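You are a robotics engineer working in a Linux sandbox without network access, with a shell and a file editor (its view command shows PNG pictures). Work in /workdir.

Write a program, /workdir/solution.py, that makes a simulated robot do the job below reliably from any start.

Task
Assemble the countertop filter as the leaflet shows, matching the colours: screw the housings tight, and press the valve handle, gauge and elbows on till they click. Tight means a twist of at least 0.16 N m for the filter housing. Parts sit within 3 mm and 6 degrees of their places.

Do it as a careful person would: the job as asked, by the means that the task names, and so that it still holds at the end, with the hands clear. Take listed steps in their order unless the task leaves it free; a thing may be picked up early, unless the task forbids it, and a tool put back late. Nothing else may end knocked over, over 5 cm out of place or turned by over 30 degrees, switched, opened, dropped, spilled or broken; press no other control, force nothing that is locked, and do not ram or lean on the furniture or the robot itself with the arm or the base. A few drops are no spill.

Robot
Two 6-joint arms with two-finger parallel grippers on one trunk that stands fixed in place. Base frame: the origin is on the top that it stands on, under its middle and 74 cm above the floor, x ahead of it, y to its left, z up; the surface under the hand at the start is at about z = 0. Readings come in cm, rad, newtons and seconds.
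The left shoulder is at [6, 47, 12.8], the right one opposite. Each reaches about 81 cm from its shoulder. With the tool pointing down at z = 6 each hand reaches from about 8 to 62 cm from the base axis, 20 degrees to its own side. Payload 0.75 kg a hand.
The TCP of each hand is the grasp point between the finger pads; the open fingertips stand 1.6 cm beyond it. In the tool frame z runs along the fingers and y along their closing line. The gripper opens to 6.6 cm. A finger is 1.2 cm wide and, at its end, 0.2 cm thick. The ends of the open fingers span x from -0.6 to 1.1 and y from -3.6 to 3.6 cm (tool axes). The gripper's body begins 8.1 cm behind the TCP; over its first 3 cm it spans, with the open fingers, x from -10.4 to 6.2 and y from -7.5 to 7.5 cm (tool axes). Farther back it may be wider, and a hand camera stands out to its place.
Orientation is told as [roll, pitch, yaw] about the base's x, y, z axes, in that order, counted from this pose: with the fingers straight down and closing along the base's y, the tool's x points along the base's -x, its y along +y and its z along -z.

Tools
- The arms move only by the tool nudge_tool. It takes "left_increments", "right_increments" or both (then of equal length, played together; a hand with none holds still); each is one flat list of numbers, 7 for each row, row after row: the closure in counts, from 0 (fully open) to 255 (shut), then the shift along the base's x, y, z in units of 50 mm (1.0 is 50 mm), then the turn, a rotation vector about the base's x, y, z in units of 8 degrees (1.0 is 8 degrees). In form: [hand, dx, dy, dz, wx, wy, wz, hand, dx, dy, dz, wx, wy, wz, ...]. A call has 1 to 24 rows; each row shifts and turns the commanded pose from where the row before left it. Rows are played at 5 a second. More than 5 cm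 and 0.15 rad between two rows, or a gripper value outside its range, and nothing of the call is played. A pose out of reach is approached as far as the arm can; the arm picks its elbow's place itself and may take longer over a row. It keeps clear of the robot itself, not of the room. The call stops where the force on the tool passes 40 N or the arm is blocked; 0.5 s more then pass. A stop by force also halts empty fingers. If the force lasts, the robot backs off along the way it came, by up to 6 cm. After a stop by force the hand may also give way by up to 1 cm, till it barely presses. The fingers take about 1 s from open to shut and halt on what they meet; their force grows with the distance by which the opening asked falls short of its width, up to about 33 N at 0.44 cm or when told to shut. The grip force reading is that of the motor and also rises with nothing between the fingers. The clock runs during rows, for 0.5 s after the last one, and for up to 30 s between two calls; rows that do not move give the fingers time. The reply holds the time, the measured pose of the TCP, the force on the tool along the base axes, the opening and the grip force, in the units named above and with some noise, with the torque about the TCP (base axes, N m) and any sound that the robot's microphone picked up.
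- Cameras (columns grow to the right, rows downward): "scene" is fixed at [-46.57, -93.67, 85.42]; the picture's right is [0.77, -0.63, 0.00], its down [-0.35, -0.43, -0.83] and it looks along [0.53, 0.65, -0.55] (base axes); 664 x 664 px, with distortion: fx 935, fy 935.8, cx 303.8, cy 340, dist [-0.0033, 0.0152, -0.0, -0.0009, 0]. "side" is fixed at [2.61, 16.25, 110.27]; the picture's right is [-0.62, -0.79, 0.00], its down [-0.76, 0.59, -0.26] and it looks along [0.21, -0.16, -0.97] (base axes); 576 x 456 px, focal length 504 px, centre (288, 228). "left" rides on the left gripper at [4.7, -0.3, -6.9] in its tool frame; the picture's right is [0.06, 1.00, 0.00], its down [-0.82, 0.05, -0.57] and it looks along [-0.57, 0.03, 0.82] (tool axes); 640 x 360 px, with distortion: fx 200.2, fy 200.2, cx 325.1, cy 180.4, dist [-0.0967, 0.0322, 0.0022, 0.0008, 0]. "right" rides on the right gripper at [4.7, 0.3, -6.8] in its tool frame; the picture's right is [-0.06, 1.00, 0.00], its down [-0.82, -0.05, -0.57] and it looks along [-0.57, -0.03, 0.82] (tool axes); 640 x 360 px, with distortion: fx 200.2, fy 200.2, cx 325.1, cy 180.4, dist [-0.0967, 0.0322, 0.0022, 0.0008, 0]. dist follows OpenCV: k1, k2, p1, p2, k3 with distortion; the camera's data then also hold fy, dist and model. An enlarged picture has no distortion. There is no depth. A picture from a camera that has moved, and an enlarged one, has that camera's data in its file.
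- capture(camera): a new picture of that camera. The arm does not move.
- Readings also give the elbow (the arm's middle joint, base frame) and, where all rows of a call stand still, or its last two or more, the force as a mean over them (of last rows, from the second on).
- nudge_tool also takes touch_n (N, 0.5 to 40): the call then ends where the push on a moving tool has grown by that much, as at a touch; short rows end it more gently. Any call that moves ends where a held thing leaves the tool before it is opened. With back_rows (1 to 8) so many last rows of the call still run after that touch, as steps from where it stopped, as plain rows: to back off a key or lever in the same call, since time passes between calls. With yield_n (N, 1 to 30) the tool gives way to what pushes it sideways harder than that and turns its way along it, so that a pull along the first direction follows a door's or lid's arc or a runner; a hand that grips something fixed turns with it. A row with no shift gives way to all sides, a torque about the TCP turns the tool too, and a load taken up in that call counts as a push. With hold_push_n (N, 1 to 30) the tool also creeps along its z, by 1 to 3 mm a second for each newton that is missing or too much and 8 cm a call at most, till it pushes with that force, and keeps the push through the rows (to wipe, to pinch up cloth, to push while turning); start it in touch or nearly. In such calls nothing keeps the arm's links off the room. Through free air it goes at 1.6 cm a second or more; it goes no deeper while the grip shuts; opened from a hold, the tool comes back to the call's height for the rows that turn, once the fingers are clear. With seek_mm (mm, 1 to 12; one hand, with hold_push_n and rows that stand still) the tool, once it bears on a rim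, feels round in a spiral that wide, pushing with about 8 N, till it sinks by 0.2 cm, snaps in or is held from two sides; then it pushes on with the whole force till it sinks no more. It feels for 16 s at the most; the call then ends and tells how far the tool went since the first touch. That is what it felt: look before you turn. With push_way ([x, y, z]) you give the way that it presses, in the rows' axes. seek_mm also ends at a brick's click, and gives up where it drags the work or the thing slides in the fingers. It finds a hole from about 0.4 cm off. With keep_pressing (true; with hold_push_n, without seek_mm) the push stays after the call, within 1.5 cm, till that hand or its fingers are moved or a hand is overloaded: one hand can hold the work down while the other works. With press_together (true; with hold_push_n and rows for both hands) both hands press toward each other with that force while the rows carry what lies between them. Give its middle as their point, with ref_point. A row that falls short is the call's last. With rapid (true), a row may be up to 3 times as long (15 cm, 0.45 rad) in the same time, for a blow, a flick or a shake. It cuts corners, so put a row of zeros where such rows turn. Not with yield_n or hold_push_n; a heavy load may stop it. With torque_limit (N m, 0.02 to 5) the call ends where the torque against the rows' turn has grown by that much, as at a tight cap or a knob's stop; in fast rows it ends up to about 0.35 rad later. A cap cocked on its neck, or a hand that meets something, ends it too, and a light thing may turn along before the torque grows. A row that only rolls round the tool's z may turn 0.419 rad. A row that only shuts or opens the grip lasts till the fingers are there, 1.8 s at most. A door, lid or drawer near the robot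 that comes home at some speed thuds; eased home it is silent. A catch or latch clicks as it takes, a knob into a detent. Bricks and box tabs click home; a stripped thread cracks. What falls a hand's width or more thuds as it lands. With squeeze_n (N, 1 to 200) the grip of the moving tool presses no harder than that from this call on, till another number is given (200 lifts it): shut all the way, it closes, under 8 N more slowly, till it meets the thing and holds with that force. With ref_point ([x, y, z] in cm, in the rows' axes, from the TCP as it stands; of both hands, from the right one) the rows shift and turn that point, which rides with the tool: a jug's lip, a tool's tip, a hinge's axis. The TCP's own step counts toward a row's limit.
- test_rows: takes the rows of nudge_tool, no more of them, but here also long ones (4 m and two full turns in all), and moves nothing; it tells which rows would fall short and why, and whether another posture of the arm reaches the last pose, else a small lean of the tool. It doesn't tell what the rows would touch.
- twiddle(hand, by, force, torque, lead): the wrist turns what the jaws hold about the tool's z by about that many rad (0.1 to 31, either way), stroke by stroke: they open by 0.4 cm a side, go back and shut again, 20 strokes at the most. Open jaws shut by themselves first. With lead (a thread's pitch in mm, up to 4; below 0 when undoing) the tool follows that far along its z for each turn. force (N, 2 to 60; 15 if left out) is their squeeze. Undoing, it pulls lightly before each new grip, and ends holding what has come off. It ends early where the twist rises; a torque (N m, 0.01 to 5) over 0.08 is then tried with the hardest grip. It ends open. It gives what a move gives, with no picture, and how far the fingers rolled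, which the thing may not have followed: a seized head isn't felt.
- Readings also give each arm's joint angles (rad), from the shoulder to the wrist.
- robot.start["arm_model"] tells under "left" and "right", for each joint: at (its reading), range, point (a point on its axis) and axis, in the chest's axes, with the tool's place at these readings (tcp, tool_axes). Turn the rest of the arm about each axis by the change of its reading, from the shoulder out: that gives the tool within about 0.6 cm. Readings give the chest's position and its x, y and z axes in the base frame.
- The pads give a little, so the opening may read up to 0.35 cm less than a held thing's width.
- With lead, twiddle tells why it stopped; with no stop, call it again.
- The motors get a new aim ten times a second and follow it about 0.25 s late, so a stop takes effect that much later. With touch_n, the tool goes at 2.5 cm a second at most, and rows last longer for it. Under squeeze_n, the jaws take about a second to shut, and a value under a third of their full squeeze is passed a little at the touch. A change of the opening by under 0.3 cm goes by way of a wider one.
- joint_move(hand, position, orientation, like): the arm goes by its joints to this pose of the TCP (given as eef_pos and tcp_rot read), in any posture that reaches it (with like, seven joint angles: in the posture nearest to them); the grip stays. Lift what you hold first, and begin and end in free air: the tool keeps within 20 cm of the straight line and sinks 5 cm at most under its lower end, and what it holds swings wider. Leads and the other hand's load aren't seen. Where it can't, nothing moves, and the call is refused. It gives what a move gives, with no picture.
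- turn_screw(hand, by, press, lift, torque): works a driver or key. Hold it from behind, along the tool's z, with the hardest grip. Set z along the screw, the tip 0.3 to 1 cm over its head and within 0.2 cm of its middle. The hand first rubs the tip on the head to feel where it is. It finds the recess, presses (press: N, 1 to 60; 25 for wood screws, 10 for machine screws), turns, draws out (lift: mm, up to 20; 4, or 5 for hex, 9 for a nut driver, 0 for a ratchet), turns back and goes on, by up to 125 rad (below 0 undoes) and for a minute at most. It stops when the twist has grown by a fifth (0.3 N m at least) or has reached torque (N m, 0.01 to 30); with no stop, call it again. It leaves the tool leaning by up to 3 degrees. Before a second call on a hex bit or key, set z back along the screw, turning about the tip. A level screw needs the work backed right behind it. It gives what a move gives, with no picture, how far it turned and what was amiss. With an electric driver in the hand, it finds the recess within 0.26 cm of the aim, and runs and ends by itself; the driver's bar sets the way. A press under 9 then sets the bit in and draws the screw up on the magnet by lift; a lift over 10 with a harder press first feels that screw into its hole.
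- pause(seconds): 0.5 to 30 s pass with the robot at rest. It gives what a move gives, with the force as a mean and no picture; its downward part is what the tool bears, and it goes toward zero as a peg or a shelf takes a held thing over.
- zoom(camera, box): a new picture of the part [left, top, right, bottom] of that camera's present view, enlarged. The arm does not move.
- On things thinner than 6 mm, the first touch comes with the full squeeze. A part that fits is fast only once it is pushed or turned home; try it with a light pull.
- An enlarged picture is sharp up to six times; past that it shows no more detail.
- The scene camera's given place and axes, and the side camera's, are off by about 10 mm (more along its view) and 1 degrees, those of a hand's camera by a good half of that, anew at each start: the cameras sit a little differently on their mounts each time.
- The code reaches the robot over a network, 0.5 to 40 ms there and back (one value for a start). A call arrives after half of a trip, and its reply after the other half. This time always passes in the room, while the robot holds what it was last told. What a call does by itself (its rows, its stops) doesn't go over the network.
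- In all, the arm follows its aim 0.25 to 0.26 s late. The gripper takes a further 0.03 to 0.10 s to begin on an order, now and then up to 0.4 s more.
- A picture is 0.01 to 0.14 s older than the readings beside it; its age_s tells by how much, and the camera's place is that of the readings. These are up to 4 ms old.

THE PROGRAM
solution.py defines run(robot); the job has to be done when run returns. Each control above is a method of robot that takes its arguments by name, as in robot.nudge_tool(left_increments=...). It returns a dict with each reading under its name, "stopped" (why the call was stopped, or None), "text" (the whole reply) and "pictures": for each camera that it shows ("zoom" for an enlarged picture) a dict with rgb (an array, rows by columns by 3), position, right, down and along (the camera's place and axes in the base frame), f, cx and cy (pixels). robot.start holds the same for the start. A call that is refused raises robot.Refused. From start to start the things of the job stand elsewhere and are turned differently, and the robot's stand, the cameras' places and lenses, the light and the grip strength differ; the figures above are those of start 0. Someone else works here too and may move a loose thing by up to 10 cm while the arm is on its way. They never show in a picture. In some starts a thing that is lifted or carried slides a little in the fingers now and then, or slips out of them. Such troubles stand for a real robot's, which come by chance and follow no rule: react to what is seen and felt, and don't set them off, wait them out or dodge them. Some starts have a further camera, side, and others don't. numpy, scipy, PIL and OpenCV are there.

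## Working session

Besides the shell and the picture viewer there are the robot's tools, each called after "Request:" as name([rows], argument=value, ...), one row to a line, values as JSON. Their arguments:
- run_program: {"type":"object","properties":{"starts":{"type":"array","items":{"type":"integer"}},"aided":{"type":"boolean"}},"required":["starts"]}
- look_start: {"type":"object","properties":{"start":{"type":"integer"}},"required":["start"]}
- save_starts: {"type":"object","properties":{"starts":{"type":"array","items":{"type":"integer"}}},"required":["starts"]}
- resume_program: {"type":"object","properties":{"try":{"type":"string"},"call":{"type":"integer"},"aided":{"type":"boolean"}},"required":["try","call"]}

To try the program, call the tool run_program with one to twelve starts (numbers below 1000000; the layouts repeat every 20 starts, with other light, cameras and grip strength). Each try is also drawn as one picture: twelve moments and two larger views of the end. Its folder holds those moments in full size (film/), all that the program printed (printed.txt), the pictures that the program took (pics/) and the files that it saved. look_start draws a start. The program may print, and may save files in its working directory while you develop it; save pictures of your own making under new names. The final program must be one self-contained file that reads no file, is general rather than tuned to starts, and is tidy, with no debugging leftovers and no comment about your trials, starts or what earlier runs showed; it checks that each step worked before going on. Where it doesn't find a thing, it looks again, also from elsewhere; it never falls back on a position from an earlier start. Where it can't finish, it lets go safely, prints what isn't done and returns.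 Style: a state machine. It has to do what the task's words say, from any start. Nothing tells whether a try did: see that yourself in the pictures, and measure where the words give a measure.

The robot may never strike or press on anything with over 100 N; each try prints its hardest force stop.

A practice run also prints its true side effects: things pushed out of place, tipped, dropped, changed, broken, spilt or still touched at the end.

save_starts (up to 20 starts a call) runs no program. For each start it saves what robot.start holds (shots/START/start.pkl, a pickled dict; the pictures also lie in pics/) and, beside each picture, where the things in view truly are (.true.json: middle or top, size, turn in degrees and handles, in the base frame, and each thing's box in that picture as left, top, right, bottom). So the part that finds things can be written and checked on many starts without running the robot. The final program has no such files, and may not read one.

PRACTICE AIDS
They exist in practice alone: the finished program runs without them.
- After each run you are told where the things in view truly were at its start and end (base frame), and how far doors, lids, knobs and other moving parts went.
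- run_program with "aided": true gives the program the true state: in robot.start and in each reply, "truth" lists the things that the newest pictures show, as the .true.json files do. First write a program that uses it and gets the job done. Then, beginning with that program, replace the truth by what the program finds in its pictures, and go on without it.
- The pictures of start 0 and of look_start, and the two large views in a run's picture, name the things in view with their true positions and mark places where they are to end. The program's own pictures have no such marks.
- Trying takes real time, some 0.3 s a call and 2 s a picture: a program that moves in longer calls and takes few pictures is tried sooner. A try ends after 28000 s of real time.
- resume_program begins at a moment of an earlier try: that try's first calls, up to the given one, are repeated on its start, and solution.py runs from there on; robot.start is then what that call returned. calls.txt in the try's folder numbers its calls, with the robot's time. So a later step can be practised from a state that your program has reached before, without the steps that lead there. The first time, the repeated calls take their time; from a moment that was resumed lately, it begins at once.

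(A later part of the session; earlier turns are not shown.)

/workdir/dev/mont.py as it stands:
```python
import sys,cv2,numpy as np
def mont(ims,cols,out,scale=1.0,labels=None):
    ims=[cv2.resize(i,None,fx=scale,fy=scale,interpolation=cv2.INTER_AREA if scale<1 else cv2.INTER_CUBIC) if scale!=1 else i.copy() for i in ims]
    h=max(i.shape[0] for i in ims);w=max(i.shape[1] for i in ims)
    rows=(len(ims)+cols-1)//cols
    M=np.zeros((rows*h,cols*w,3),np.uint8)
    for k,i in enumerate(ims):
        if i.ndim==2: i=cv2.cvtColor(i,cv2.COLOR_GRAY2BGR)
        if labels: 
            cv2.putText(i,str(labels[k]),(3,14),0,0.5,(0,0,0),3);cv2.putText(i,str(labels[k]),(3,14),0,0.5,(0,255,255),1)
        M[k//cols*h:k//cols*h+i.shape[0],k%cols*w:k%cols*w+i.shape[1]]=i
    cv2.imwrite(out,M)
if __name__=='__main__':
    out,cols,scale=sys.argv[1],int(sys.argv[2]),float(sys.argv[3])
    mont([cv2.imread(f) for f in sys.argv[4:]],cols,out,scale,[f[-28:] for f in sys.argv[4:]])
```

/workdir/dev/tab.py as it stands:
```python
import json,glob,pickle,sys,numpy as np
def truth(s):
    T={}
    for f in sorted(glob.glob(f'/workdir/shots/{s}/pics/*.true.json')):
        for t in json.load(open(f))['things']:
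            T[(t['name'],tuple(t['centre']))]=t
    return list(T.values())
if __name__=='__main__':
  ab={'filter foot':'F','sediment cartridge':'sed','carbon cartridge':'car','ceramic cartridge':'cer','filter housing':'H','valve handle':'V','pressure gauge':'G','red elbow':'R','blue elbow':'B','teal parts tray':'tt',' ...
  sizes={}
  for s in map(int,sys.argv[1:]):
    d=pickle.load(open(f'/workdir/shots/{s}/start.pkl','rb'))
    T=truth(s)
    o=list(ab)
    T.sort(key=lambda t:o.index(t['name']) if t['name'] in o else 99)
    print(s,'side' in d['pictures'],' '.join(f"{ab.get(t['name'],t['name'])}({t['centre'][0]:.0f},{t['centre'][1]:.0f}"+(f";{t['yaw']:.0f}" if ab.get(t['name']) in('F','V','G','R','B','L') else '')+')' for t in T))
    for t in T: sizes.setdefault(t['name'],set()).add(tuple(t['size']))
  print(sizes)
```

```bash
cd /workdir; sed -i "s/tuple(t\['size'\])/tuple(t.get('size',()))/" dev/tab.py; python3 dev/tab.py $(seq 6 19); cat > solution.py <<'E'
import numpy as np, cv2
def proj(c,p):
    d=np.array(p)-c['position']; z=d@c['along']
    return np.array([c['cx']+c['f']*(d@c['right'])/z, c['cy']+c['f']*(d@c['down'])/z])
def run(robot):
    T=robot.start['truth']
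    for t in T: print(t)
    r=robot.nudge_tool(left_increments=[0,0,0.8,0.3,0,0,0]*9,right_increments=[0,0,-0.5,0.3,0,0,0]*9)
    print(r['text']); print(list(r['pictures']))
    for cam in ('scene','side'):
        c=robot.start['pictures'][cam]
        for t in T:
            if 'tray' in t['name'] or 'size' not in t: continue
            u=proj(c,t['centre']); d=np.linalg.norm(np.array(t['centre'])-c['position'])
            h=max(max(t['size'])*0.6*c['f']/d,20)
            try:
                r=robot.zoom(camera=cam,box=[int(u[0]-h),int(u[1]-h),int(u[0]+h),int(u[1]+h)])
                z=r['pictures']['zoom']
                print(t['name'],h,z['rgb'].shape,z['f'],z['cx'],z['cy'],r.get('time'))
            except robot.Refused as e: print(e)
    print(r['text'])
E
```

```text
6 True F(31,-10;-92) sed(49,39) car(16,16) cer(24,33) H(44,-9) H(45,-47) H(37,-34) V(28,-57;161) G(36,16;-131) R(20,1;7) B(48,14;161) tt(36,19) bt(36,-42) L(62,-10;-90)
7 True F(29,1;172) sed(47,27) car(41,16) cer(17,14) H(32,-17) H(40,-18) H(31,-48) V(22,-22;165) G(20,39;95) R(27,19;73) B(32,13;-28) tt(36,24) bt(34,-40) L(62,-9;-88)
8 True F(40,-6;80) sed(18,10) car(44,44) cer(34,24) H(34,-33) H(34,-48) H(22,-16) V(22,-43;115) G(20,28;-140) R(45,32;22) B(30,20;88) tt(37,24) bt(34,-40) L(62,-7;-90)
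9 True F(32,-8;-145) sed(33,30) car(55,31) cer(16,21) H(6,-20) H(27,-41) H(28,-32) V(46,-37;159) G(33,44;173) R(47,39;152) B(24,40;-122) tt(36,24) bt(36,-37) L(62,2;-87)
10 True F(36,-6;-95) sed(40,25) car(39,40) cer(24,33) H(36,-29) H(21,-17) H(36,-43) V(18,-37;106) G(35,31;176) R(44,19;51) B(48,8;153) tt(34,24) bt(36,-36) L(63,-9;-89)
11 True F(34,-6;-90) sed(45,19) car(27,33) cer(31,21) H(39,-38) H(32,-52) H(10,-32) V(31,-39;5) G(38,14;88) R(20,35;35) B(44,5;99) tt(36,24) bt(36,-37) L(62,-8;-88)
12 True F(38,-8;-87) sed(36,14) car(30,40) cer(33,30) H(12,-8) H(12,-21) H(33,-42) V(22,-41;-40) G(10,20;41) R(24,28;-41) B(7,6;22) tt(30,23) bt(29,-39) L(58,-5;-91)
13 True F(34,-6;-90) sed(30,28) car(19,25) cer(52,20) H(20,-15) H(36,-48) H(36,-35) V(47,-11;98) G(17,0;152) R(24,9;123) B(46,34;-137) tt(36,24) bt(35,-40) L(62,-8;-91)
14 True F(39,-8;94) sed(11,26) car(53,32) cer(20,40) H(26,-18) H(19,-40) H(39,-42) V(45,-39;-98) G(17,-2;47) R(40,39;-22) B(46,19;-2) tt(36,24) bt(36,-37) L(61,-0;-93) blue checked towel(43,-69) green napkin(15,-69)
15 True F(21,-6;119) sed(19,20) car(45,-2) cer(49,39) H(37,-46) H(48,-46) H(45,-23) V(20,-35;80) G(23,37;-128) R(37,20;154) B(23,28;-1) tt(36,24) bt(39,-41) L(62,-6;-90)
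16 True F(34,-7;2) sed(24,18) car(20,38) cer(13,19) H(14,-33) H(27,-41) H(37,-34) V(47,-37;134) G(28,31;-33) R(20,7;12) B(48,9;142) tt(36,24) bt(36,-37) L(61,4;-88)
17 True F(34,-6;-90) sed(39,14) car(12,28) cer(35,32) H(20,-17) H(46,-40) H(41,-30) V(12,-28;-25) G(46,-7;101) R(23,-4;153) B(14,9;-113) tt(36,23) bt(36,-37) L(62,-9;-93)
18 True F(34,-6;-90) sed(33,25) car(54,32) cer(26,40) H(20,-7) H(25,-37) H(39,-34) V(42,-48;150) G(47,-9;159) R(43,24;-91) B(41,17;60) tt(36,24) bt(34,-39) L(63,-1;-91)
19 True F(21,-6;91) sed(54,36) car(12,34) cer(30,28) H(29,-52) H(26,-39) H(45,-30) V(22,-50;-52) G(44,22;8) R(29,14;105) B(19,28;-123) tt(36,24) bt(35,-35) L(62,-7;-90)
{'filter foot': {(30.0, 13.6, 5.4)}, 'sediment cartridge': {(3.6, 3.6, 8.2)}, 'carbon cartridge': {(3.6, 3.6, 8.2)}, 'ceramic cartridge': {(3.6, 3.6, 8.2)}, 'filter housing': {(5.6, 5.6, 9.3)}, 'valve handle': {(4.4, 1.2, 1.6)}, 'pressure gauge': {(4.0, 4.0, 2.8)}, 'red elbow': {(1.7, 2.8, 3.1)}, 'blue elbow': {(1.7, 2.8, 3.1)}, 'teal parts tray': {(23.0, 27.0, 1.4)}, 'beige parts tray': {(23.0, 27.0, 1.2)}, 'filter leaflet': {(42.0, 19.3, 26.5)}, 'blue checked towel': {()}, 'green napkin': {()}}
```

Request:
run_program(starts=[15], aided=true)

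```text
start 15: the program ran to its end; ended at 3 s after 25 calls; force stops 0; side effects: none; picture: runs/002_start15/film.png
truly, at the start (base frame, cm): filter foot middle [20.8, -5.8, 2.7], turned 119.0 degrees; sediment cartridge middle [18.7, 19.8, 4.1], turned 132.0 degrees; carbon cartridge middle [45.4, -1.9, 4.1], turned -167.0 degrees; ceramic cartridge middle [49.3, 39.2, 4.1], turned 141.0 degrees; filter housing middle [37.3, -45.7, 5.1], turned -66.0 degrees; filter housing middle [48.0, -45.6, 5.1], turned -64.0 degrees; filter housing middle [44.9, -22.7, 4.7], turned 148.0 degrees; valve handle middle [20.1, -34.7, 0.8], turned 80.0 degrees; pressure gauge middle [23.2, 36.8, 1.4], turned -128.0 degrees; red elbow middle [37.2, 20.3, 2.0], turned 154.0 degrees; blue elbow middle [23.3, 27.5, 2.0], turned -1.0 degrees; teal parts tray middle [35.5, 24.0, 0.7], turned -90.0 degrees; beige parts tray middle [39.3, -40.6, 0.6], turned -90.0 degrees; filter leaflet middle [61.5, -6.5, 13.3], turned -90.0 degrees
truly, at the end (base frame, cm): filter foot middle [20.8, -5.8, 2.7], turned 119.0 degrees; sediment cartridge middle [18.7, 19.8, 4.1], turned 132.0 degrees; carbon cartridge middle [45.4, -1.9, 4.1], turned -167.0 degrees; ceramic cartridge middle [49.3, 39.2, 4.1], turned 141.0 degrees; filter housing middle [37.3, -45.7, 5.1], turned -66.0 degrees; filter housing middle [48.0, -45.6, 5.1], turned -64.0 degrees; filter housing middle [44.9, -22.7, 4.7], turned 148.0 degrees; valve handle middle [20.1, -34.7, 0.8], turned 80.0 degrees; pressure gauge middle [23.2, 36.8, 1.4], turned -128.0 degrees; red elbow middle [37.2, 20.3, 2.0], turned 154.0 degrees; blue elbow middle [23.3, 27.5, 2.0], turned -1.0 degrees; beige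 parts tray middle [39.3, -40.6, 0.6], turned -90.0 degrees; blue checked towel middle [42.7, -69.3, 1.6], its own corners [[29.3, -68.2, 0.1], [33.7, -75.6, 0.5], [56.6, -68.1, 0.3], [46.5, -55.6, 0.1]], 30% lying open
w': -90.0, 'tilt': 0, 'foot_top_z': [0.0, 26.5]}
time: 2.4
left_eef_pos: [32.14, 49.98, 38.88]
left_tcp_rot: [-0.003, 0.018, 0.0]
left_ft_force: [-3.0, -0.3, -3.9]
left_wrist_torque: [0.02, -0.02, 0.03]
left_width: 6.6
left_grip_force: 0.2
left_joint angles: [-0.115, -0.164, 0.0, 1.192, 0.002, 2.133, -0.113]
left_elbow: [7.0, 47.1, 43.4]
right_eef_pos: [36.44, -42.94, 35.76]
right_tcp_rot: [-0.003, 0.022, 0.004]
right_ft_force: [-1.4, 0.5, -2.4]
right_wrist_torque: [0.0, -0.04, -0.01]
right_width: 6.6
right_grip_force: 0.0
right_joint angles: [0.133, -0.066, 0.0, 1.204, -0.002, 2.028, 0.129]
right_elbow: [9.91, -46.49, 43.11]
left joints allow a turn about the tool's z of: [2.793, -3.142]
right joints allow a turn about the tool's z of: [2.793, -3.142]
chest position: [-0.0, 0.01, 12.79]
chest axes: [[1.0, 0.0, 0.0], [0.0, 1.0, 0.0], [0.0, 0.0, 1.0]]
[]
filter foot 112.43408963160547 (664, 664, 3) 2073.8 192.3 232.9 None
sediment cartridge 31.164054772436245 (664, 664, 3) 7525.9 1539.5 -374.7 None
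carbon cartridge 28.965563922186735 (664, 664, 3) 8048.0 306.4 1545.2 None
ceramic cartridge 27.563930641212547 (664, 664, 3) 8483.0 3291.9 1495.7 None
filter housing 31.154751298683422 (664, 664, 3) 7504.6 -2558.0 1378.8 None
filter housing 30.170972478831818 (664, 664, 3) 7633.5 -2428.1 2004.7 None
filter housing 32.21273467634008 (664, 664, 3) 7162.2 -940.4 1554.7 None
valve handle 20 (664, 664, 3) 10261.2 -2917.2 83.5 None
pressure gauge 20 (664, 664, 3) 10261.2 3526.1 -500.0 None
red elbow 20 (664, 664, 3) 10261.2 2139.4 900.8 None
blue elbow 20 (664, 664, 3) 10261.2 2693.6 -353.8 None
-30 is not a number from 0 to 664
filter foot 75.61838115704575 (456, 576, 3) 1879.3 300.0 393.0 None
sediment cartridge 21.367231674123264 (456, 576, 3) 6643.0 -533.9 53.0 None
carbon cartridge 21.443986299847133 (456, 576, 3) 6801.2 1080.6 -32.6 None
ceramic cartridge 21.957892106329787 (456, 576, 3) 6492.0 -95.5 -1585.6 None
filter housing 21.998678754849028 (456, 576, 3) 6492.0 2008.4 1596.0 None
filter housing 22.091340987017055 (456, 576, 3) 6492.0 2371.1 1305.8 None
filter housing 23.434033446378656 (456, 576, 3) 6209.8 1571.7 654.3 None
valve handle 20 (456, 576, 3) 7141.2 1200.0 1789.8 None
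pressure gauge 20 (456, 576, 3) 7141.2 -1011.6 -752.4 None
red elbow 20 (456, 576, 3) 7141.2 71.4 -604.2 None
blue elbow 20 (456, 576, 3) 7141.2 -681.0 -410.4 None
filter leaflet 115.96515231448265 (456, 576, 3) 1231.2 566.1 129.7 None
1.97 times; it has an f, cx and cy of its own
```

```bash
cd /workdir; ls runs/002_start15 runs/002_start15/pics | head -80; head -20 runs/002_start15/printed.txt | cut -c1-250; cat runs/002_start15/calls.txt | head -5; tail -3 runs/002_start15/printed.txt
```

```text
runs/002_start15:
calls.txt
film
film.png
pics
printed.txt
solution.py

runs/002_start15/pics:
000_left.json
000_left.png
000_right.json
000_right.png
000_scene.json
000_scene.png
000_side.json
000_side.png
002_zoom.json
002_zoom.png
003_zoom.json
003_zoom.png
004_zoom.json
004_zoom.png
005_zoom.json
005_zoom.png
006_zoom.json
006_zoom.png
007_zoom.json
007_zoom.png
008_zoom.json
008_zoom.png
009_zoom.json
009_zoom.png
010_zoom.json
010_zoom.png
011_zoom.json
011_zoom.png
012_zoom.json
012_zoom.png
013_zoom.json
013_zoom.png
014_zoom.json
014_zoom.png
015_zoom.json
015_zoom.png
016_zoom.json
016_zoom.png
017_zoom.json
017_zoom.png
018_zoom.json
018_zoom.png
019_zoom.json
019_zoom.png
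020_zoom.json
020_zoom.png
021_zoom.json
021_zoom.png
022_zoom.json
022_zoom.png
023_zoom.json
023_zoom.png
024_zoom.json
024_zoom.png
{'name': 'filter foot', 'centre': [20.8, -5.8, 2.7], 'size': [30.0, 13.6, 5.4], 'yaw': 119.0, 'tilt': 0, 'foot_top_z': [0.0, 5.4]}
{'name': 'sediment cartridge', 'centre': [18.7, 19.8, 4.1], 'size': [3.6, 3.6, 8.2], 'yaw': 132.0, 'tilt': 0, 'foot_top_z': [0.0, 8.2]}
{'name': 'carbon cartridge', 'centre': [45.4, -1.9, 4.1], 'size': [3.6, 3.6, 8.2], 'yaw': -167.0, 'tilt': 0, 'foot_top_z': [0.0, 8.2]}
{'name': 'ceramic cartridge', 'centre': [49.3, 39.2, 4.1], 'size': [3.6, 3.6, 8.2], 'yaw': 141.0, 'tilt': 0, 'foot_top_z': [0.0, 8.2]}
{'name': 'filter housing', 'centre': [37.3, -45.7, 5.1], 'size': [5.6, 5.6, 9.3], 'yaw': -66.0, 'tilt': 0, 'foot_top_z': [0.4, 9.7]}
{'name': 'filter housing', 'centre': [48.0, -45.6, 5.1], 'size': [5.6, 5.6, 9.3], 'yaw': -64.0, 'tilt': 0, 'foot_top_z': [0.4, 9.7]}
{'name': 'filter housing', 'centre': [44.9, -22.7, 4.7], 'size': [5.6, 5.6, 9.3], 'yaw': 148.0, 'tilt': 0, 'foot_top_z': [0.0, 9.3]}
{'name': 'valve handle', 'centre': [20.1, -34.7, 0.8], 'size': [4.4, 1.2, 1.6], 'yaw': 80.0, 'tilt': 0, 'foot_top_z': [0.0, 1.6]}
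{'name': 'pressure gauge', 'centre': [23.2, 36.8, 1.4], 'size': [4.0, 4.0, 2.8], 'yaw': -128.0, 'tilt': 0, 'foot_top_z': [0.0, 2.8]}
{'name': 'red elbow', 'centre': [37.2, 20.3, 2.0], 'size': [1.7, 2.8, 3.1], 'yaw': 154.0, 'tilt': 0, 'foot_top_z': [0.4, 3.5]}
{'name': 'blue elbow', 'centre': [23.3, 27.5, 2.0], 'size': [1.7, 2.8, 3.1], 'yaw': -1.0, 'tilt': 0, 'foot_top_z': [0.4, 3.5]}
{'name': 'teal parts tray', 'centre': [35.5, 24.0, 0.7], 'size': [23.0, 27.0, 1.4], 'yaw': -90.0, 'tilt': 0, 'foot_top_z': [0.0, 1.4]}
{'name': 'beige parts tray', 'centre': [39.3, -40.6, 0.6], 'size': [23.0, 27.0, 1.2], 'yaw': -90.0, 'tilt': 0, 'foot_top_z': [0.0, 1.2]}
{'name': 'filter leaflet', 'centre': [61.5, -6.5, 13.3], 'size': [42.0, 19.3, 26.5], 'yaw': -90.0, 'tilt': 0, 'foot_top_z': [0.0, 26.5]}
time: 2.4
left_eef_pos: [32.14, 49.98, 38.88]
left_tcp_rot: [-0.003, 0.018, 0.0]
left_ft_force: [-3.0, -0.3, -3.9]
left_wrist_torque: [0.02, -0.02, 0.03]
left_width: 6.6
1 2.4 s nudge_tool
2 2.4 s zoom
3 2.5 s zoom
4 2.5 s zoom
5 2.5 s zoom
blue elbow 20 (456, 576, 3) 7141.2 -681.0 -410.4 None
filter leaflet 115.96515231448265 (456, 576, 3) 1231.2 566.1 129.7 None
1.97 times; it has an f, cx and cy of its own
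```

Request:
look_start(start=15)

```text
time: 0.0
left_eef_pos: [32.37, 14.13, 25.09]
left_tcp_rot: [0.016, 0.014, -0.004]
left_ft_force: [0.7, 0.1, 0.0]
left_wrist_torque: [0.03, -0.02, 0.0]
left_width: 6.6
left_grip_force: 0.0
left_joint angles: [0.894, 0.241, 0.0, 1.178, 0.002, 1.745, 0.888]
left_elbow: [14.09, 36.89, 40.5]
right_eef_pos: [36.41, -20.39, 22.2]
right_tcp_rot: [-0.014, 0.016, 0.005]
right_ft_force: [-0.3, 0.1, 0.4]
right_wrist_torque: [0.0, -0.03, -0.01]
right_width: 6.6
right_grip_force: 0.1
right_joint angles: [0.719, 0.166, 0.0, 1.379, 0.0, 1.618, 0.712]
right_elbow: [14.22, -39.91, 41.38]
chest position: [-0.0, 0.01, 12.79]
chest axes: [[1.0, 0.0004, 0.0], [-0.0004, 1.0, 0.0], [0.0, 0.0, 1.0]]
pictures: runs/003_start15/pics/000_scene.png, runs/003_start15/pics/000_right.png, runs/003_start15/pics/000_left.png, runs/003_start15/pics/000_side.png
```

```bash
cd /workdir; P=runs/002_start15/pics; python3 dev/mont.py v/a.png 3 1 $P/{002,024,013}_zoom.png runs/003_start15/pics/000_scene.png; python3 dev/mont.py v/b.png 5 0.55 $P/0{03,04,05,06,08,09,10,11,12,14,17,20,21,22,23}_zoom.png
```

```text
(no output)
```

View /workdir/v/a.png

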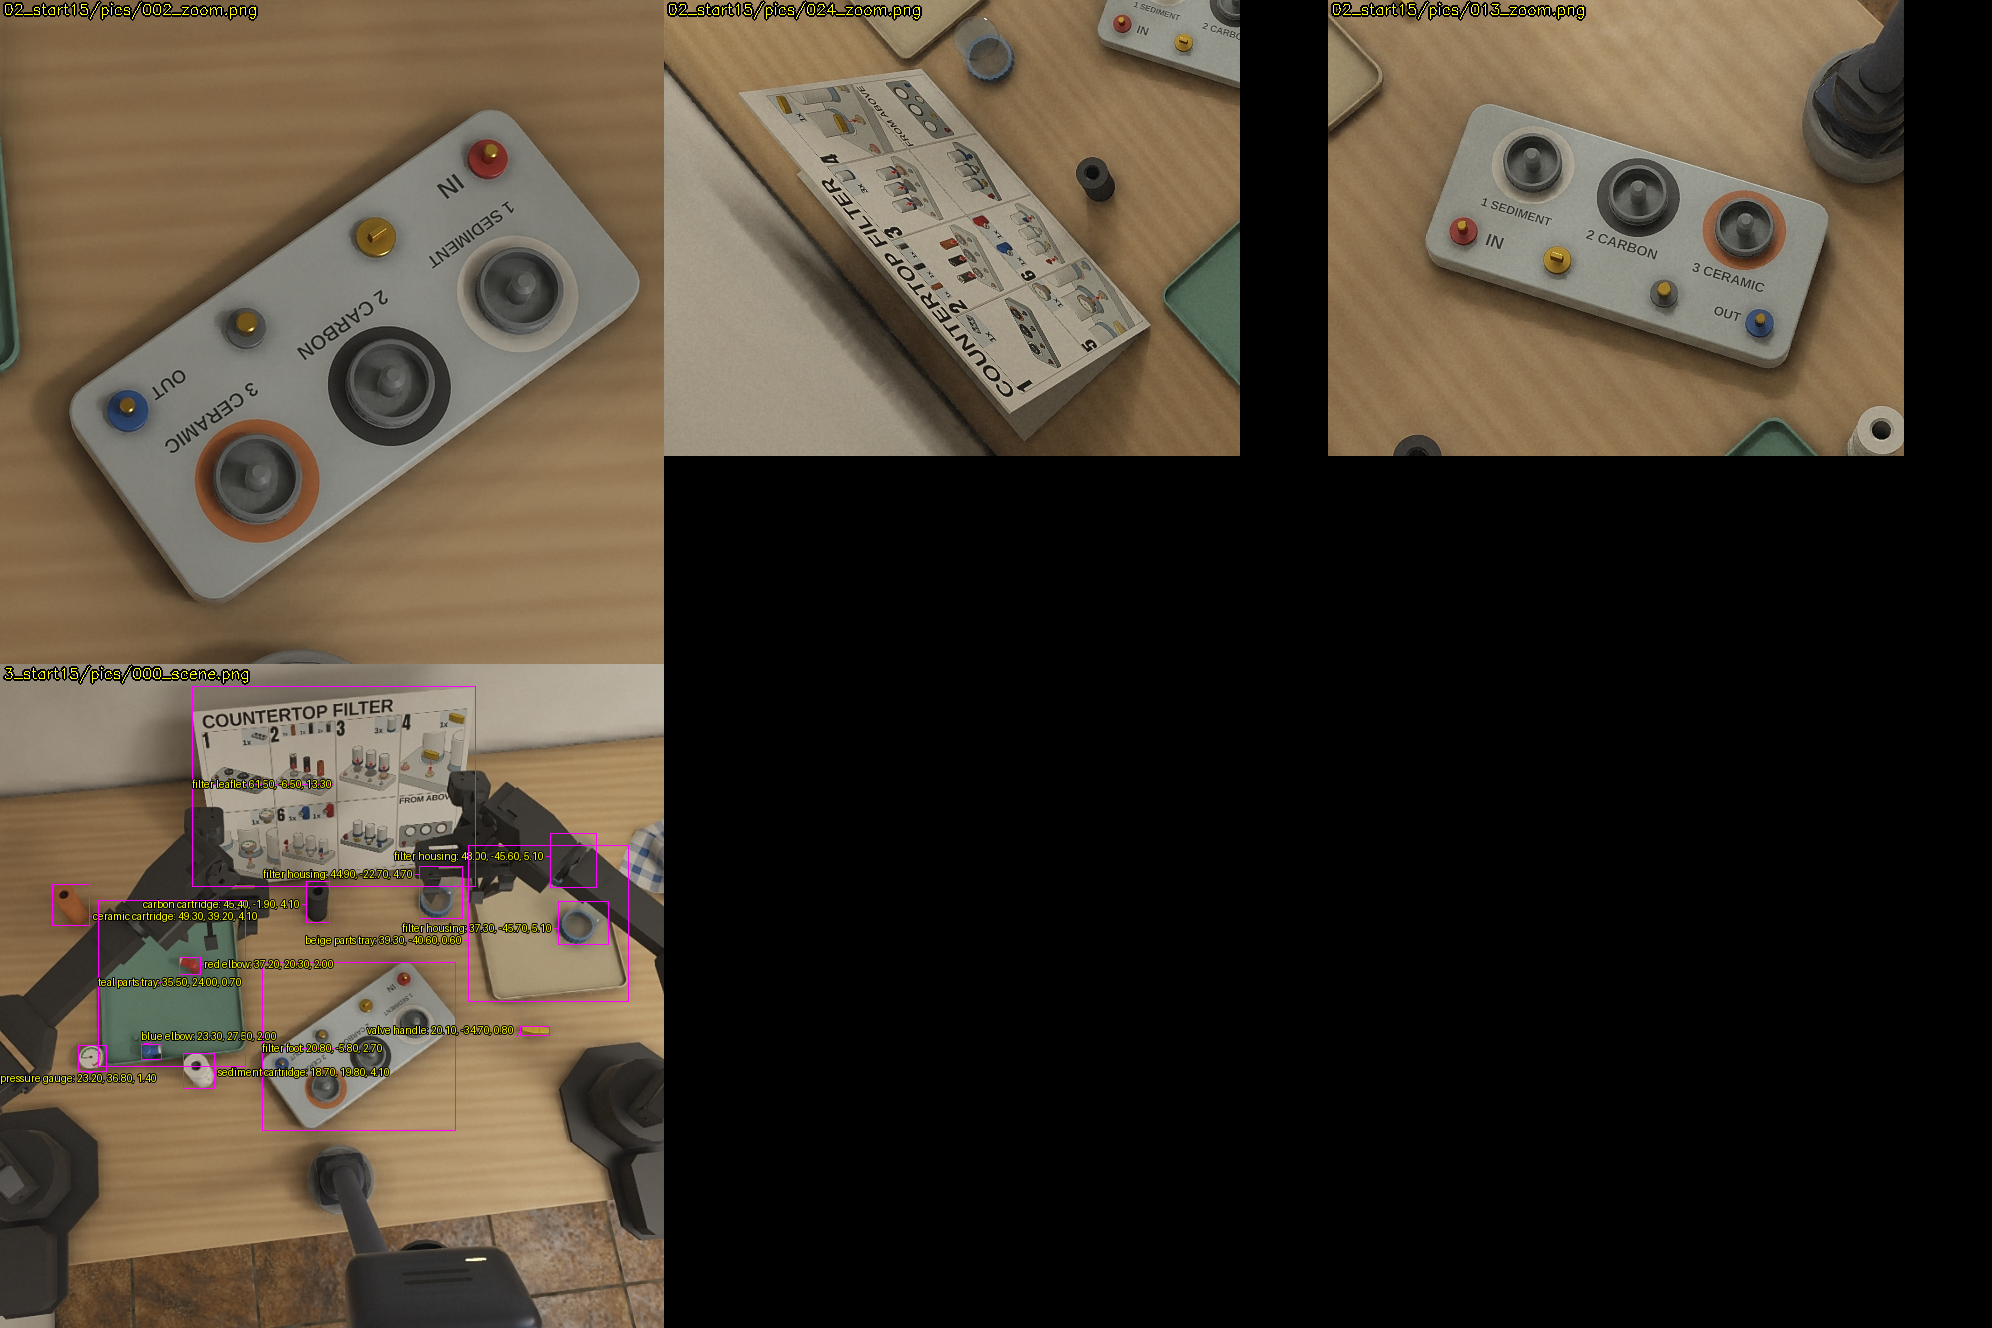

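View /workdir/v/b.png

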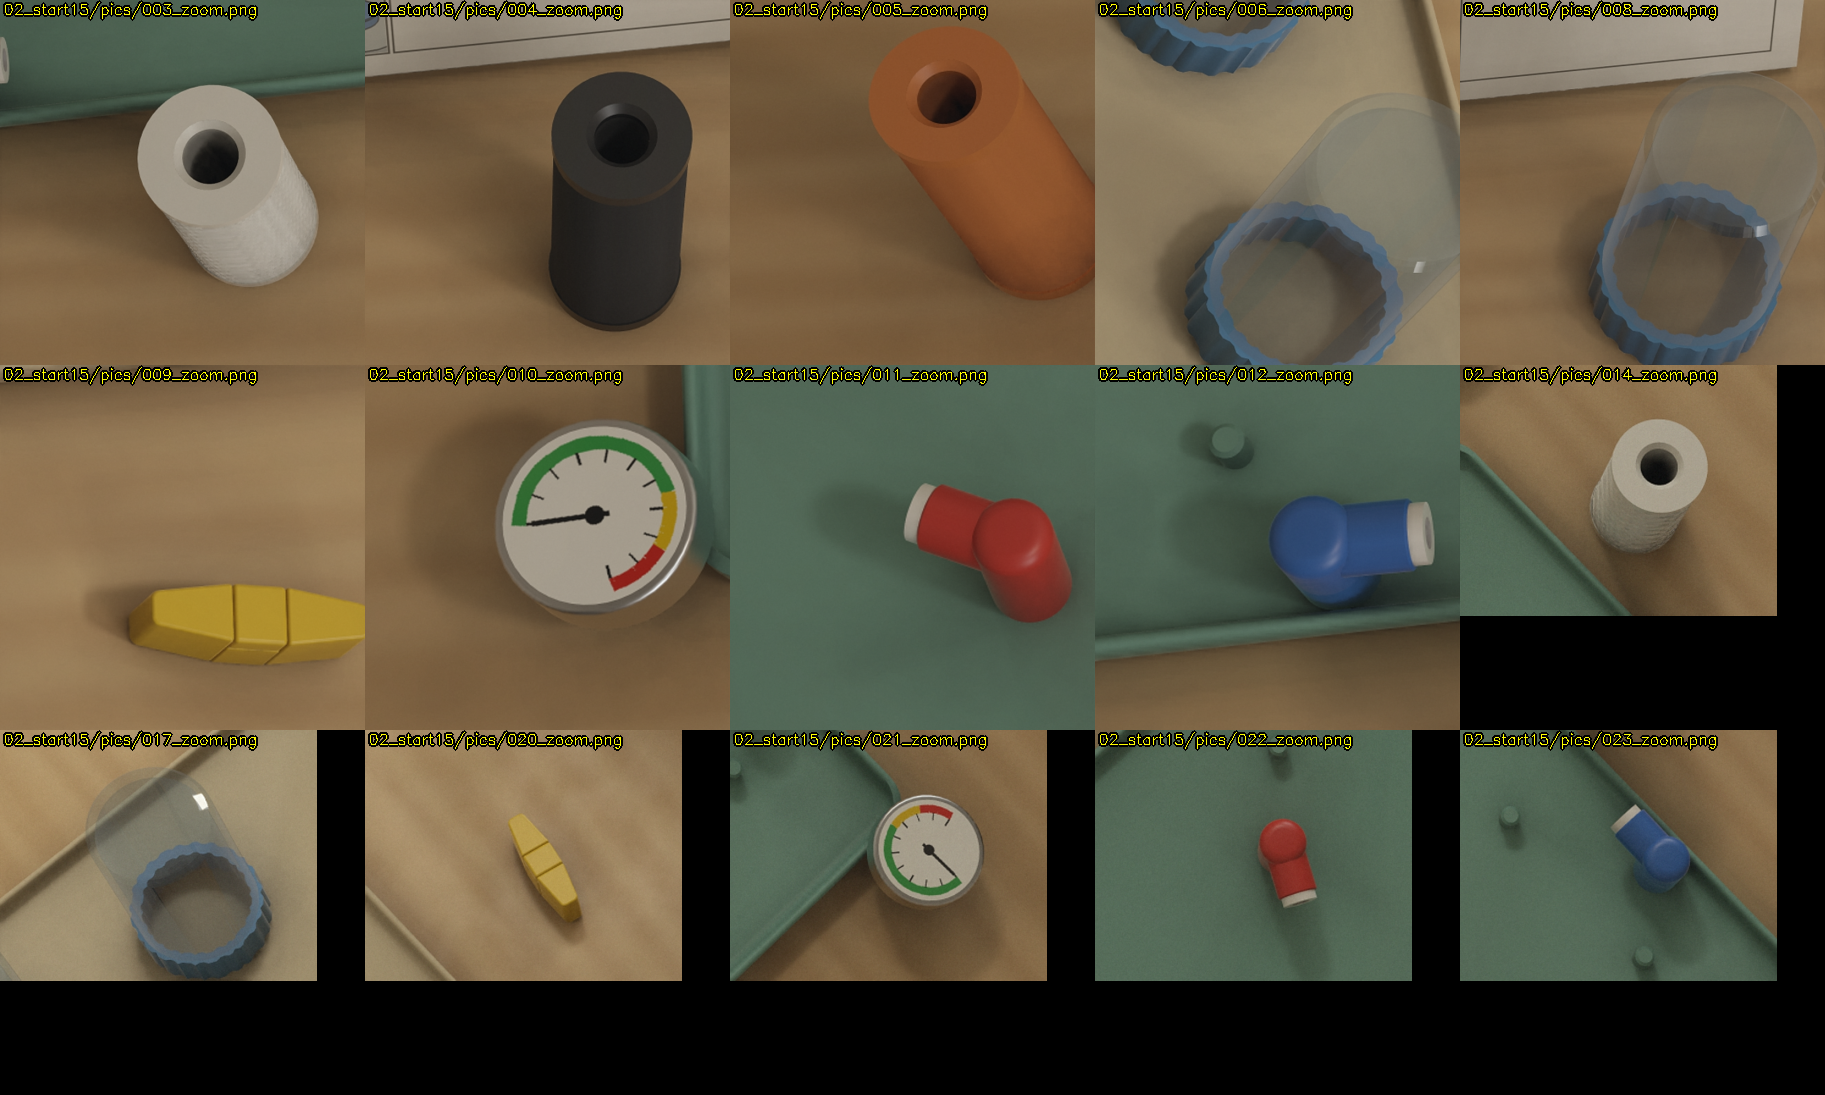

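```bash
cd /workdir; cat > solution.py <<'E'
import numpy as np, cv2
def run(robot):
    r=robot.nudge_tool(left_increments=[0,0,0.8,0.3,0,0,0]*9,right_increments=[0,0,-0.5,0.3,0,0,0]*9)
    for y in (50,128):
        for x in (195,262,328,392):
            robot.zoom(camera='scene',box=[x-3,y-3,x+85,y+85])
    for b in ([380,290,430,340],[340,315,390,365],[295,345,345,395],[257,373,307,423],[385,330,445,390]):
        robot.zoom(camera='scene',box=b)
E
```

```text
(no output)
```

Request:
run_program(starts=[15], aided=true)

```text
start 15: the program ran to its end; ended at 3 s after 14 calls; force stops 0; side effects: none; picture: runs/004_start15/film.png
truly, at the start (base frame, cm): filter foot middle [20.8, -5.8, 2.7], turned 119.0 degrees; sediment cartridge middle [18.7, 19.8, 4.1], turned 132.0 degrees; carbon cartridge middle [45.4, -1.9, 4.1], turned -167.0 degrees; ceramic cartridge middle [49.3, 39.2, 4.1], turned 141.0 degrees; filter housing middle [37.3, -45.7, 5.1], turned -66.0 degrees; filter housing middle [48.0, -45.6, 5.1], turned -64.0 degrees; filter housing middle [44.9, -22.7, 4.7], turned 148.0 degrees; valve handle middle [20.1, -34.7, 0.8], turned 80.0 degrees; pressure gauge middle [23.2, 36.8, 1.4], turned -128.0 degrees; red elbow middle [37.2, 20.3, 2.0], turned 154.0 degrees; blue elbow middle [23.3, 27.5, 2.0], turned -1.0 degrees; teal parts tray middle [35.5, 24.0, 0.7], turned -90.0 degrees; beige parts tray middle [39.3, -40.6, 0.6], turned -90.0 degrees; filter leaflet middle [61.5, -6.5, 13.3], turned -90.0 degrees
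truly, at the end (base frame, cm): filter foot middle [20.8, -5.8, 2.7], turned 119.0 degrees; sediment cartridge middle [18.7, 19.8, 4.1], turned 132.0 degrees; carbon cartridge middle [45.4, -1.9, 4.1], turned -167.0 degrees; ceramic cartridge middle [49.3, 39.2, 4.1], turned 141.0 degrees; filter housing middle [37.3, -45.7, 5.1], turned -66.0 degrees; filter housing middle [48.0, -45.6, 5.1], turned -64.0 degrees; filter housing middle [44.9, -22.7, 4.7], turned 148.0 degrees; valve handle middle [20.1, -34.7, 0.8], turned 80.0 degrees; pressure gauge middle [23.2, 36.8, 1.4], turned -128.0 degrees; red elbow middle [37.2, 20.3, 2.0], turned 154.0 degrees; blue elbow middle [23.3, 27.5, 2.0], turned -1.0 degrees; beige parts tray middle [39.3, -40.6, 0.6], turned -90.0 degrees; blue checked towel middle [42.7, -69.3, 1.6], its own corners [[29.3, -68.2, 0.1], [33.7, -75.6, 0.5], [56.6, -68.1, 0.3], [46.5, -55.6, 0.1]], 30% lying open
```

```bash
cd /workdir; P=$(ls -d runs/* | tail -1)/pics; python3 dev/mont.py v/a.png 4 0.75 $P/00{2,3,4,5,6,7,8,9}_zoom.png
```

```text
(no output)
```

View /workdir/v/a.png

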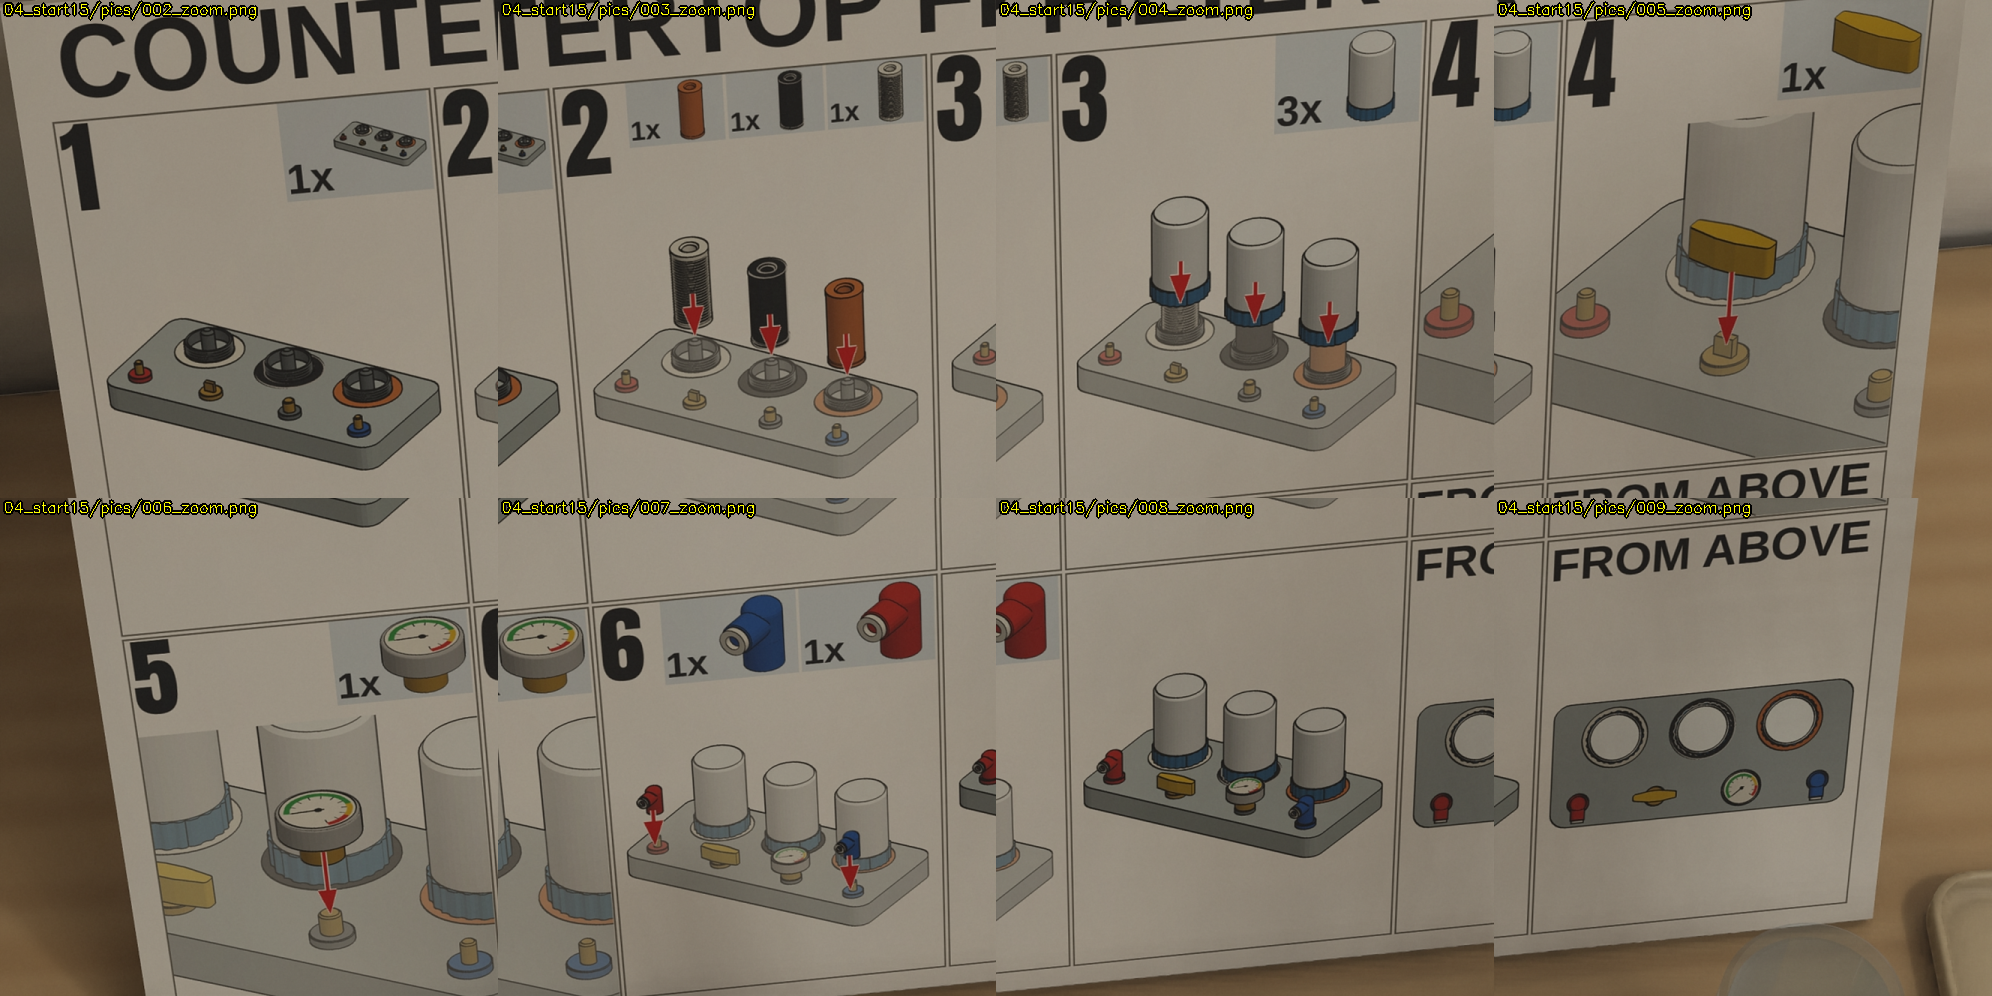

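```bash
cd /workdir; cat > dev/base0.py <<'E'
import numpy as np, cv2, pickle, time, os
from scipy.spatial.transform import Rotation as Rot
np.set_printoptions(precision=3,suppress=True,linewidth=200)
R0=np.diag([-1.,1,-1])
def rv(v): return Rot.from_rotvec(v).as_matrix()
def Rdown(yaw,pitch=0,roll=0): return Rot.from_euler('xyz',[roll,pitch,yaw],degrees=True).as_matrix()@R0
class Bot:
    def __init__(s,robot):
        s.r=robot; s.last=robot.start; s.log=[('start',{},s.strip(robot.start))]
        s.cmd={h:list(s.pose(h)) for h in('left','right')}; s.grip={'left':0,'right':0}
    def strip(s,r):
        d=dict(r); d['pictures']={c:{k:v for k,v in p.items() if k!='rgb'} for c,p in r.get('pictures',{}).items()}; return d
    def call(s,name,**k):
        r=getattr(s.r,name)(**k); s.log.append((name,k,s.strip(r)))
        if 'left_eef_pos' in r: s.last=r
        return r
    def pose(s,h): return np.array(s.last[h+'_eef_pos']),Rot.from_euler('xyz',s.last[h+'_tcp_rot']).as_matrix()@R0
    def to(s,h,p=None,R=None,grip=None,step=3,still=0,n=1,**k):
        p0,Ra=s.cmd[h]; p=p0 if p is None else np.array(p,float); R=Ra if R is None else R
        if grip is not None: s.grip[h]=grip
        w=Rot.from_matrix(R@Ra.T).as_rotvec(); d=p-p0
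        n=max(n,int(np.ceil(np.linalg.norm(d)/step)),int(np.ceil(np.linalg.norm(w)/0.14)))
        rows=[[s.grip[h],*(d/n/5),*(np.degrees(w)/n/8)]]*n+[[s.grip[h]]+[0]*6]*still
        for i in range(0,len(rows),24):
            r=s.call('nudge_tool',**{h+'_increments':[float(x) for q in rows[i:i+24] for x in q]},**k)
            if r['stopped']: print('STOP',r['stopped']); break
        s.cmd[h]=[p,R]; return r
    def by(s,h,d,**k): return s.to(h,s.cmd[h][0]+np.array(d),**k)
    def err(s,h):
        p,R=s.pose(h); return np.r_[p-s.cmd[h][0],np.degrees(Rot.from_matrix(R@s.cmd[h][1].T).as_rotvec())]
    def save(s): pickle.dump(s.log,open('log.pkl','wb'))
E
cat dev/base0.py - > solution.py <<'E'
def run(robot):
    print(os.getcwd(),os.listdir('.')[:10],os.path.exists('/workdir/dev'))
    b=Bot(robot); t0=time.time()
    b.to('right',[30,-42,28],Rdown(0))
    h='left'
    b.to(h,[33,-3,16],Rdown(-40)); print(b.err(h))
    for i in range(3):
        b.by(h,[0,0,0]); print('still',b.pose(h)[0],b.err(h),b.last[h+'_ft_force'])
    for ax in range(3):
        for sg,n in ((1,8),(-1,12)):
            for i in range(n):
                d=np.zeros(3); d[ax]=sg*0.1
                b.by(h,d); print(ax,sg,b.pose(h)[0],b.err(h),b.last[h+'_ft_force'],b.last[h+'_joint angles'])
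    print(time.time()-t0, b.last['time'])
    r=b.call('pause',seconds=3); print(r['text'])
    r=b.call('capture',camera='left'); print(r['text'],r.keys()); print(time.time()-t0)
    b.save()
E
```

```text
(no output)
```

Request:
run_program(starts=[13], aided=true)

```text
start 13: the program ran to its end; ended at 53 s after 67 calls; force stops 0; side effects: none; picture: runs/005_start13/film.png
truly, at the start (base frame, cm): filter foot middle [34.5, -6.5, 2.7], turned -90.0 degrees; sediment cartridge middle [30.5, 28.5, 4.5], turned -179.0 degrees; carbon cartridge middle [19.3, 24.9, 4.1], turned -172.0 degrees; ceramic cartridge middle [52.3, 20.3, 4.1], turned 141.0 degrees; filter housing middle [20.5, -14.9, 4.7], turned 61.0 degrees; filter housing middle [36.3, -47.7, 5.1], turned 166.0 degrees; filter housing middle [35.8, -34.8, 5.1], turned -66.0 degrees; valve handle middle [47.1, -11.4, 0.8], turned 98.0 degrees; pressure gauge middle [16.9, 0.1, 1.4], turned 152.0 degrees; red elbow middle [23.5, 9.2, 1.6], turned 123.0 degrees; blue elbow middle [46.1, 33.8, 2.0], turned -137.0 degrees; teal parts tray middle [35.5, 24.0, 0.7], turned -90.0 degrees; filter leaflet middle [62.2, -7.9, 13.3], turned -91.0 degrees; beige parts tray middle [34.6, -39.8, 0.6], turned -95.0 degrees
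truly, at the end (base frame, cm): filter foot middle [34.5, -6.5, 2.7], turned -90.0 degrees; sediment cartridge middle [30.5, 28.5, 4.5], turned -179.0 degrees; carbon cartridge middle [19.3, 24.9, 4.1], turned -172.0 degrees; ceramic cartridge middle [52.3, 20.3, 4.1], turned 141.0 degrees; filter housing middle [20.5, -14.9, 4.7], turned 61.0 degrees; filter housing middle [36.3, -47.7, 5.1], turned 166.0 degrees; filter housing middle [35.8, -34.8, 5.1], turned -66.0 degrees; valve handle middle [47.1, -11.4, 0.8], turned 98.0 degrees; pressure gauge middle [16.9, 0.1, 1.4], turned 152.0 degrees; red elbow middle [23.5, 9.2, 1.6], turned 123.0 degrees; blue elbow middle [46.1, 33.8, 2.0], turned -137.0 degrees; beige parts tray middle [34.6, -39.8, 0.6], turned -95.0 degrees; teal parts tray middle [35.5, 24.0, 0.7], turned -90.0 degrees; filter leaflet middle [62.2, -7.9, 13.3], turned -91.0 degrees; blue checked towel middle [42.7, -69.3, 1.6], its own corners [[29.2, -68.2, 0.1], [33.7, -75.6, 0.5], [56.6, -68.1, 0.3], [46.4, -55.6, 0.1]], 30% lying open; green napkin middle [14.7, -68.6, 1.8], its own corners [[11.7, -67.0, 0.1], [10.7, -79.1, 1.0], [24.3, -68.1, 5.1], [21.7, -60.9, 0.1]], 30% lying open
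0.229, 0.012, 1.962, 0.414]
2 -1 [32.36 -2.06 15.93] [-0.24   1.34  -0.77   0.515  0.91   2.014] [0.9, -1.0, -1.3] [1.073, 0.969, 0.0, 0.229, 0.012, 1.962, 0.414]
2 -1 [32.38 -2.11 15.9 ] [-0.22   1.29  -0.7    0.354  0.893  2.015] [1.1, -0.2, -2.3] [1.073, 0.974, 0.0, 0.218, 0.012, 1.965, 0.414]
2 -1 [32.33 -2.01 16.33] [-0.27   1.39  -0.17   0.085  0.742  2.015] [0.4, 2.2, 0.2] [1.073, 0.935, 0.0, 0.278, 0.012, 1.936, 0.414]
2 -1 [32.36 -2.06 15.07] [-0.24   1.34  -1.33   1.01   1.247  2.013] [3.3, -6.0, 0.7] [1.073, 0.937, 0.0, 0.319, 0.012, 1.911, 0.414]
2 -1 [32.34 -2.02 15.07] [-0.26   1.38  -1.23   0.937  1.158  2.013] [4.2, -7.1, 0.4] [1.073, 0.916, 0.0, 0.36, 0.012, 1.89, 0.414]
2 -1 [32.32 -2.04 14.96] [-0.28   1.36  -1.24   0.937  1.158  2.013] [3.9, -7.1, 1.1] [1.073, 0.916, 0.0, 0.365, 0.012, 1.887, 0.414]
2 -1 [32.31 -2.03 14.83] [-0.29   1.37  -1.27   0.937  1.158  2.013] [3.2, -7.3, 0.8] [1.073, 0.901, 0.0, 0.4, 0.012, 1.866, 0.414]
2 -1 [32.3  -2.02 14.81] [-0.3    1.38  -1.19   0.937  1.158  2.013] [3.9, -6.4, 0.8] [1.073, 0.899, 0.0, 0.403, 0.012, 1.864, 0.414]
2 -1 [32.32 -2.04 14.6 ] [-0.28   1.36  -1.3    0.937  1.158  2.013] [5.6, -8.5, 1.9] [1.073, 0.897, 0.0, 0.414, 0.012, 1.855, 0.414]
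2 -1 [32.31 -2.   14.49] [-0.29   1.4   -1.31   0.966  1.283  1.956] [5.5, -8.7, 1.7] [1.073, 0.888, 0.0, 0.436, 0.012, 1.843, 0.414]
2 -1 [32.31 -2.   14.43] [-0.29   1.4   -1.27   0.937  1.158  2.013] [4.7, -9.3, 1.2] [1.073, 0.885, 0.0, 0.443, 0.012, 1.838, 0.414]
2 -1 [32.31 -2.05 14.33] [-0.29   1.35  -1.27   0.937  1.158  2.013] [5.0, -8.8, 0.6] [1.075, 0.885, 0.0, 0.447, 0.012, 1.834, 0.414]
26.419591903686523 49.9
time: 53.4
left_eef_pos: [32.29, -2.05, 14.35]
left_tcp_rot: [-0.002, 0.026, -0.663]
left_ft_force: [4.8, -7.6, 2.3]
left_mean force: [4.75, -8.39, 1.59]
left_wrist_torque: [0.03, 0.02, -0.01]
left_width: 6.6
left_grip_force: 0.1
left_joint angles: [1.075, 0.883, 0.0, 0.45, 0.012, 1.833, 0.414]
left_elbow: [18.79, 23.32, 27.21]
right_eef_pos: [29.82, -42.15, 28.47]
right_tcp_rot: [0.016, 0.004, -0.005]
right_ft_force: [-0.2, 0.4, -0.2]
right_mean force: [0.39, 0.27, 0.07]
right_wrist_torque: [0.0, -0.01, -0.02]
right_width: 6.6
right_grip_force: 0.1
right_joint angles: [0.187, -0.365, 0.0, 1.752, 0.016, 1.756, 0.194]
right_elbow: [0.89, -48.01, 42.9]
chest position: [-0.0, 0.01, 12.8]
chest axes: [[1.0, 0.0, 0.0], [0.0, 1.0, 0.0], [0.0, 0.0, 1.0]]
taken dict_keys(['stopped', 'text', 'taken', 'truth', 'pictures'])
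28.21759057044983
```

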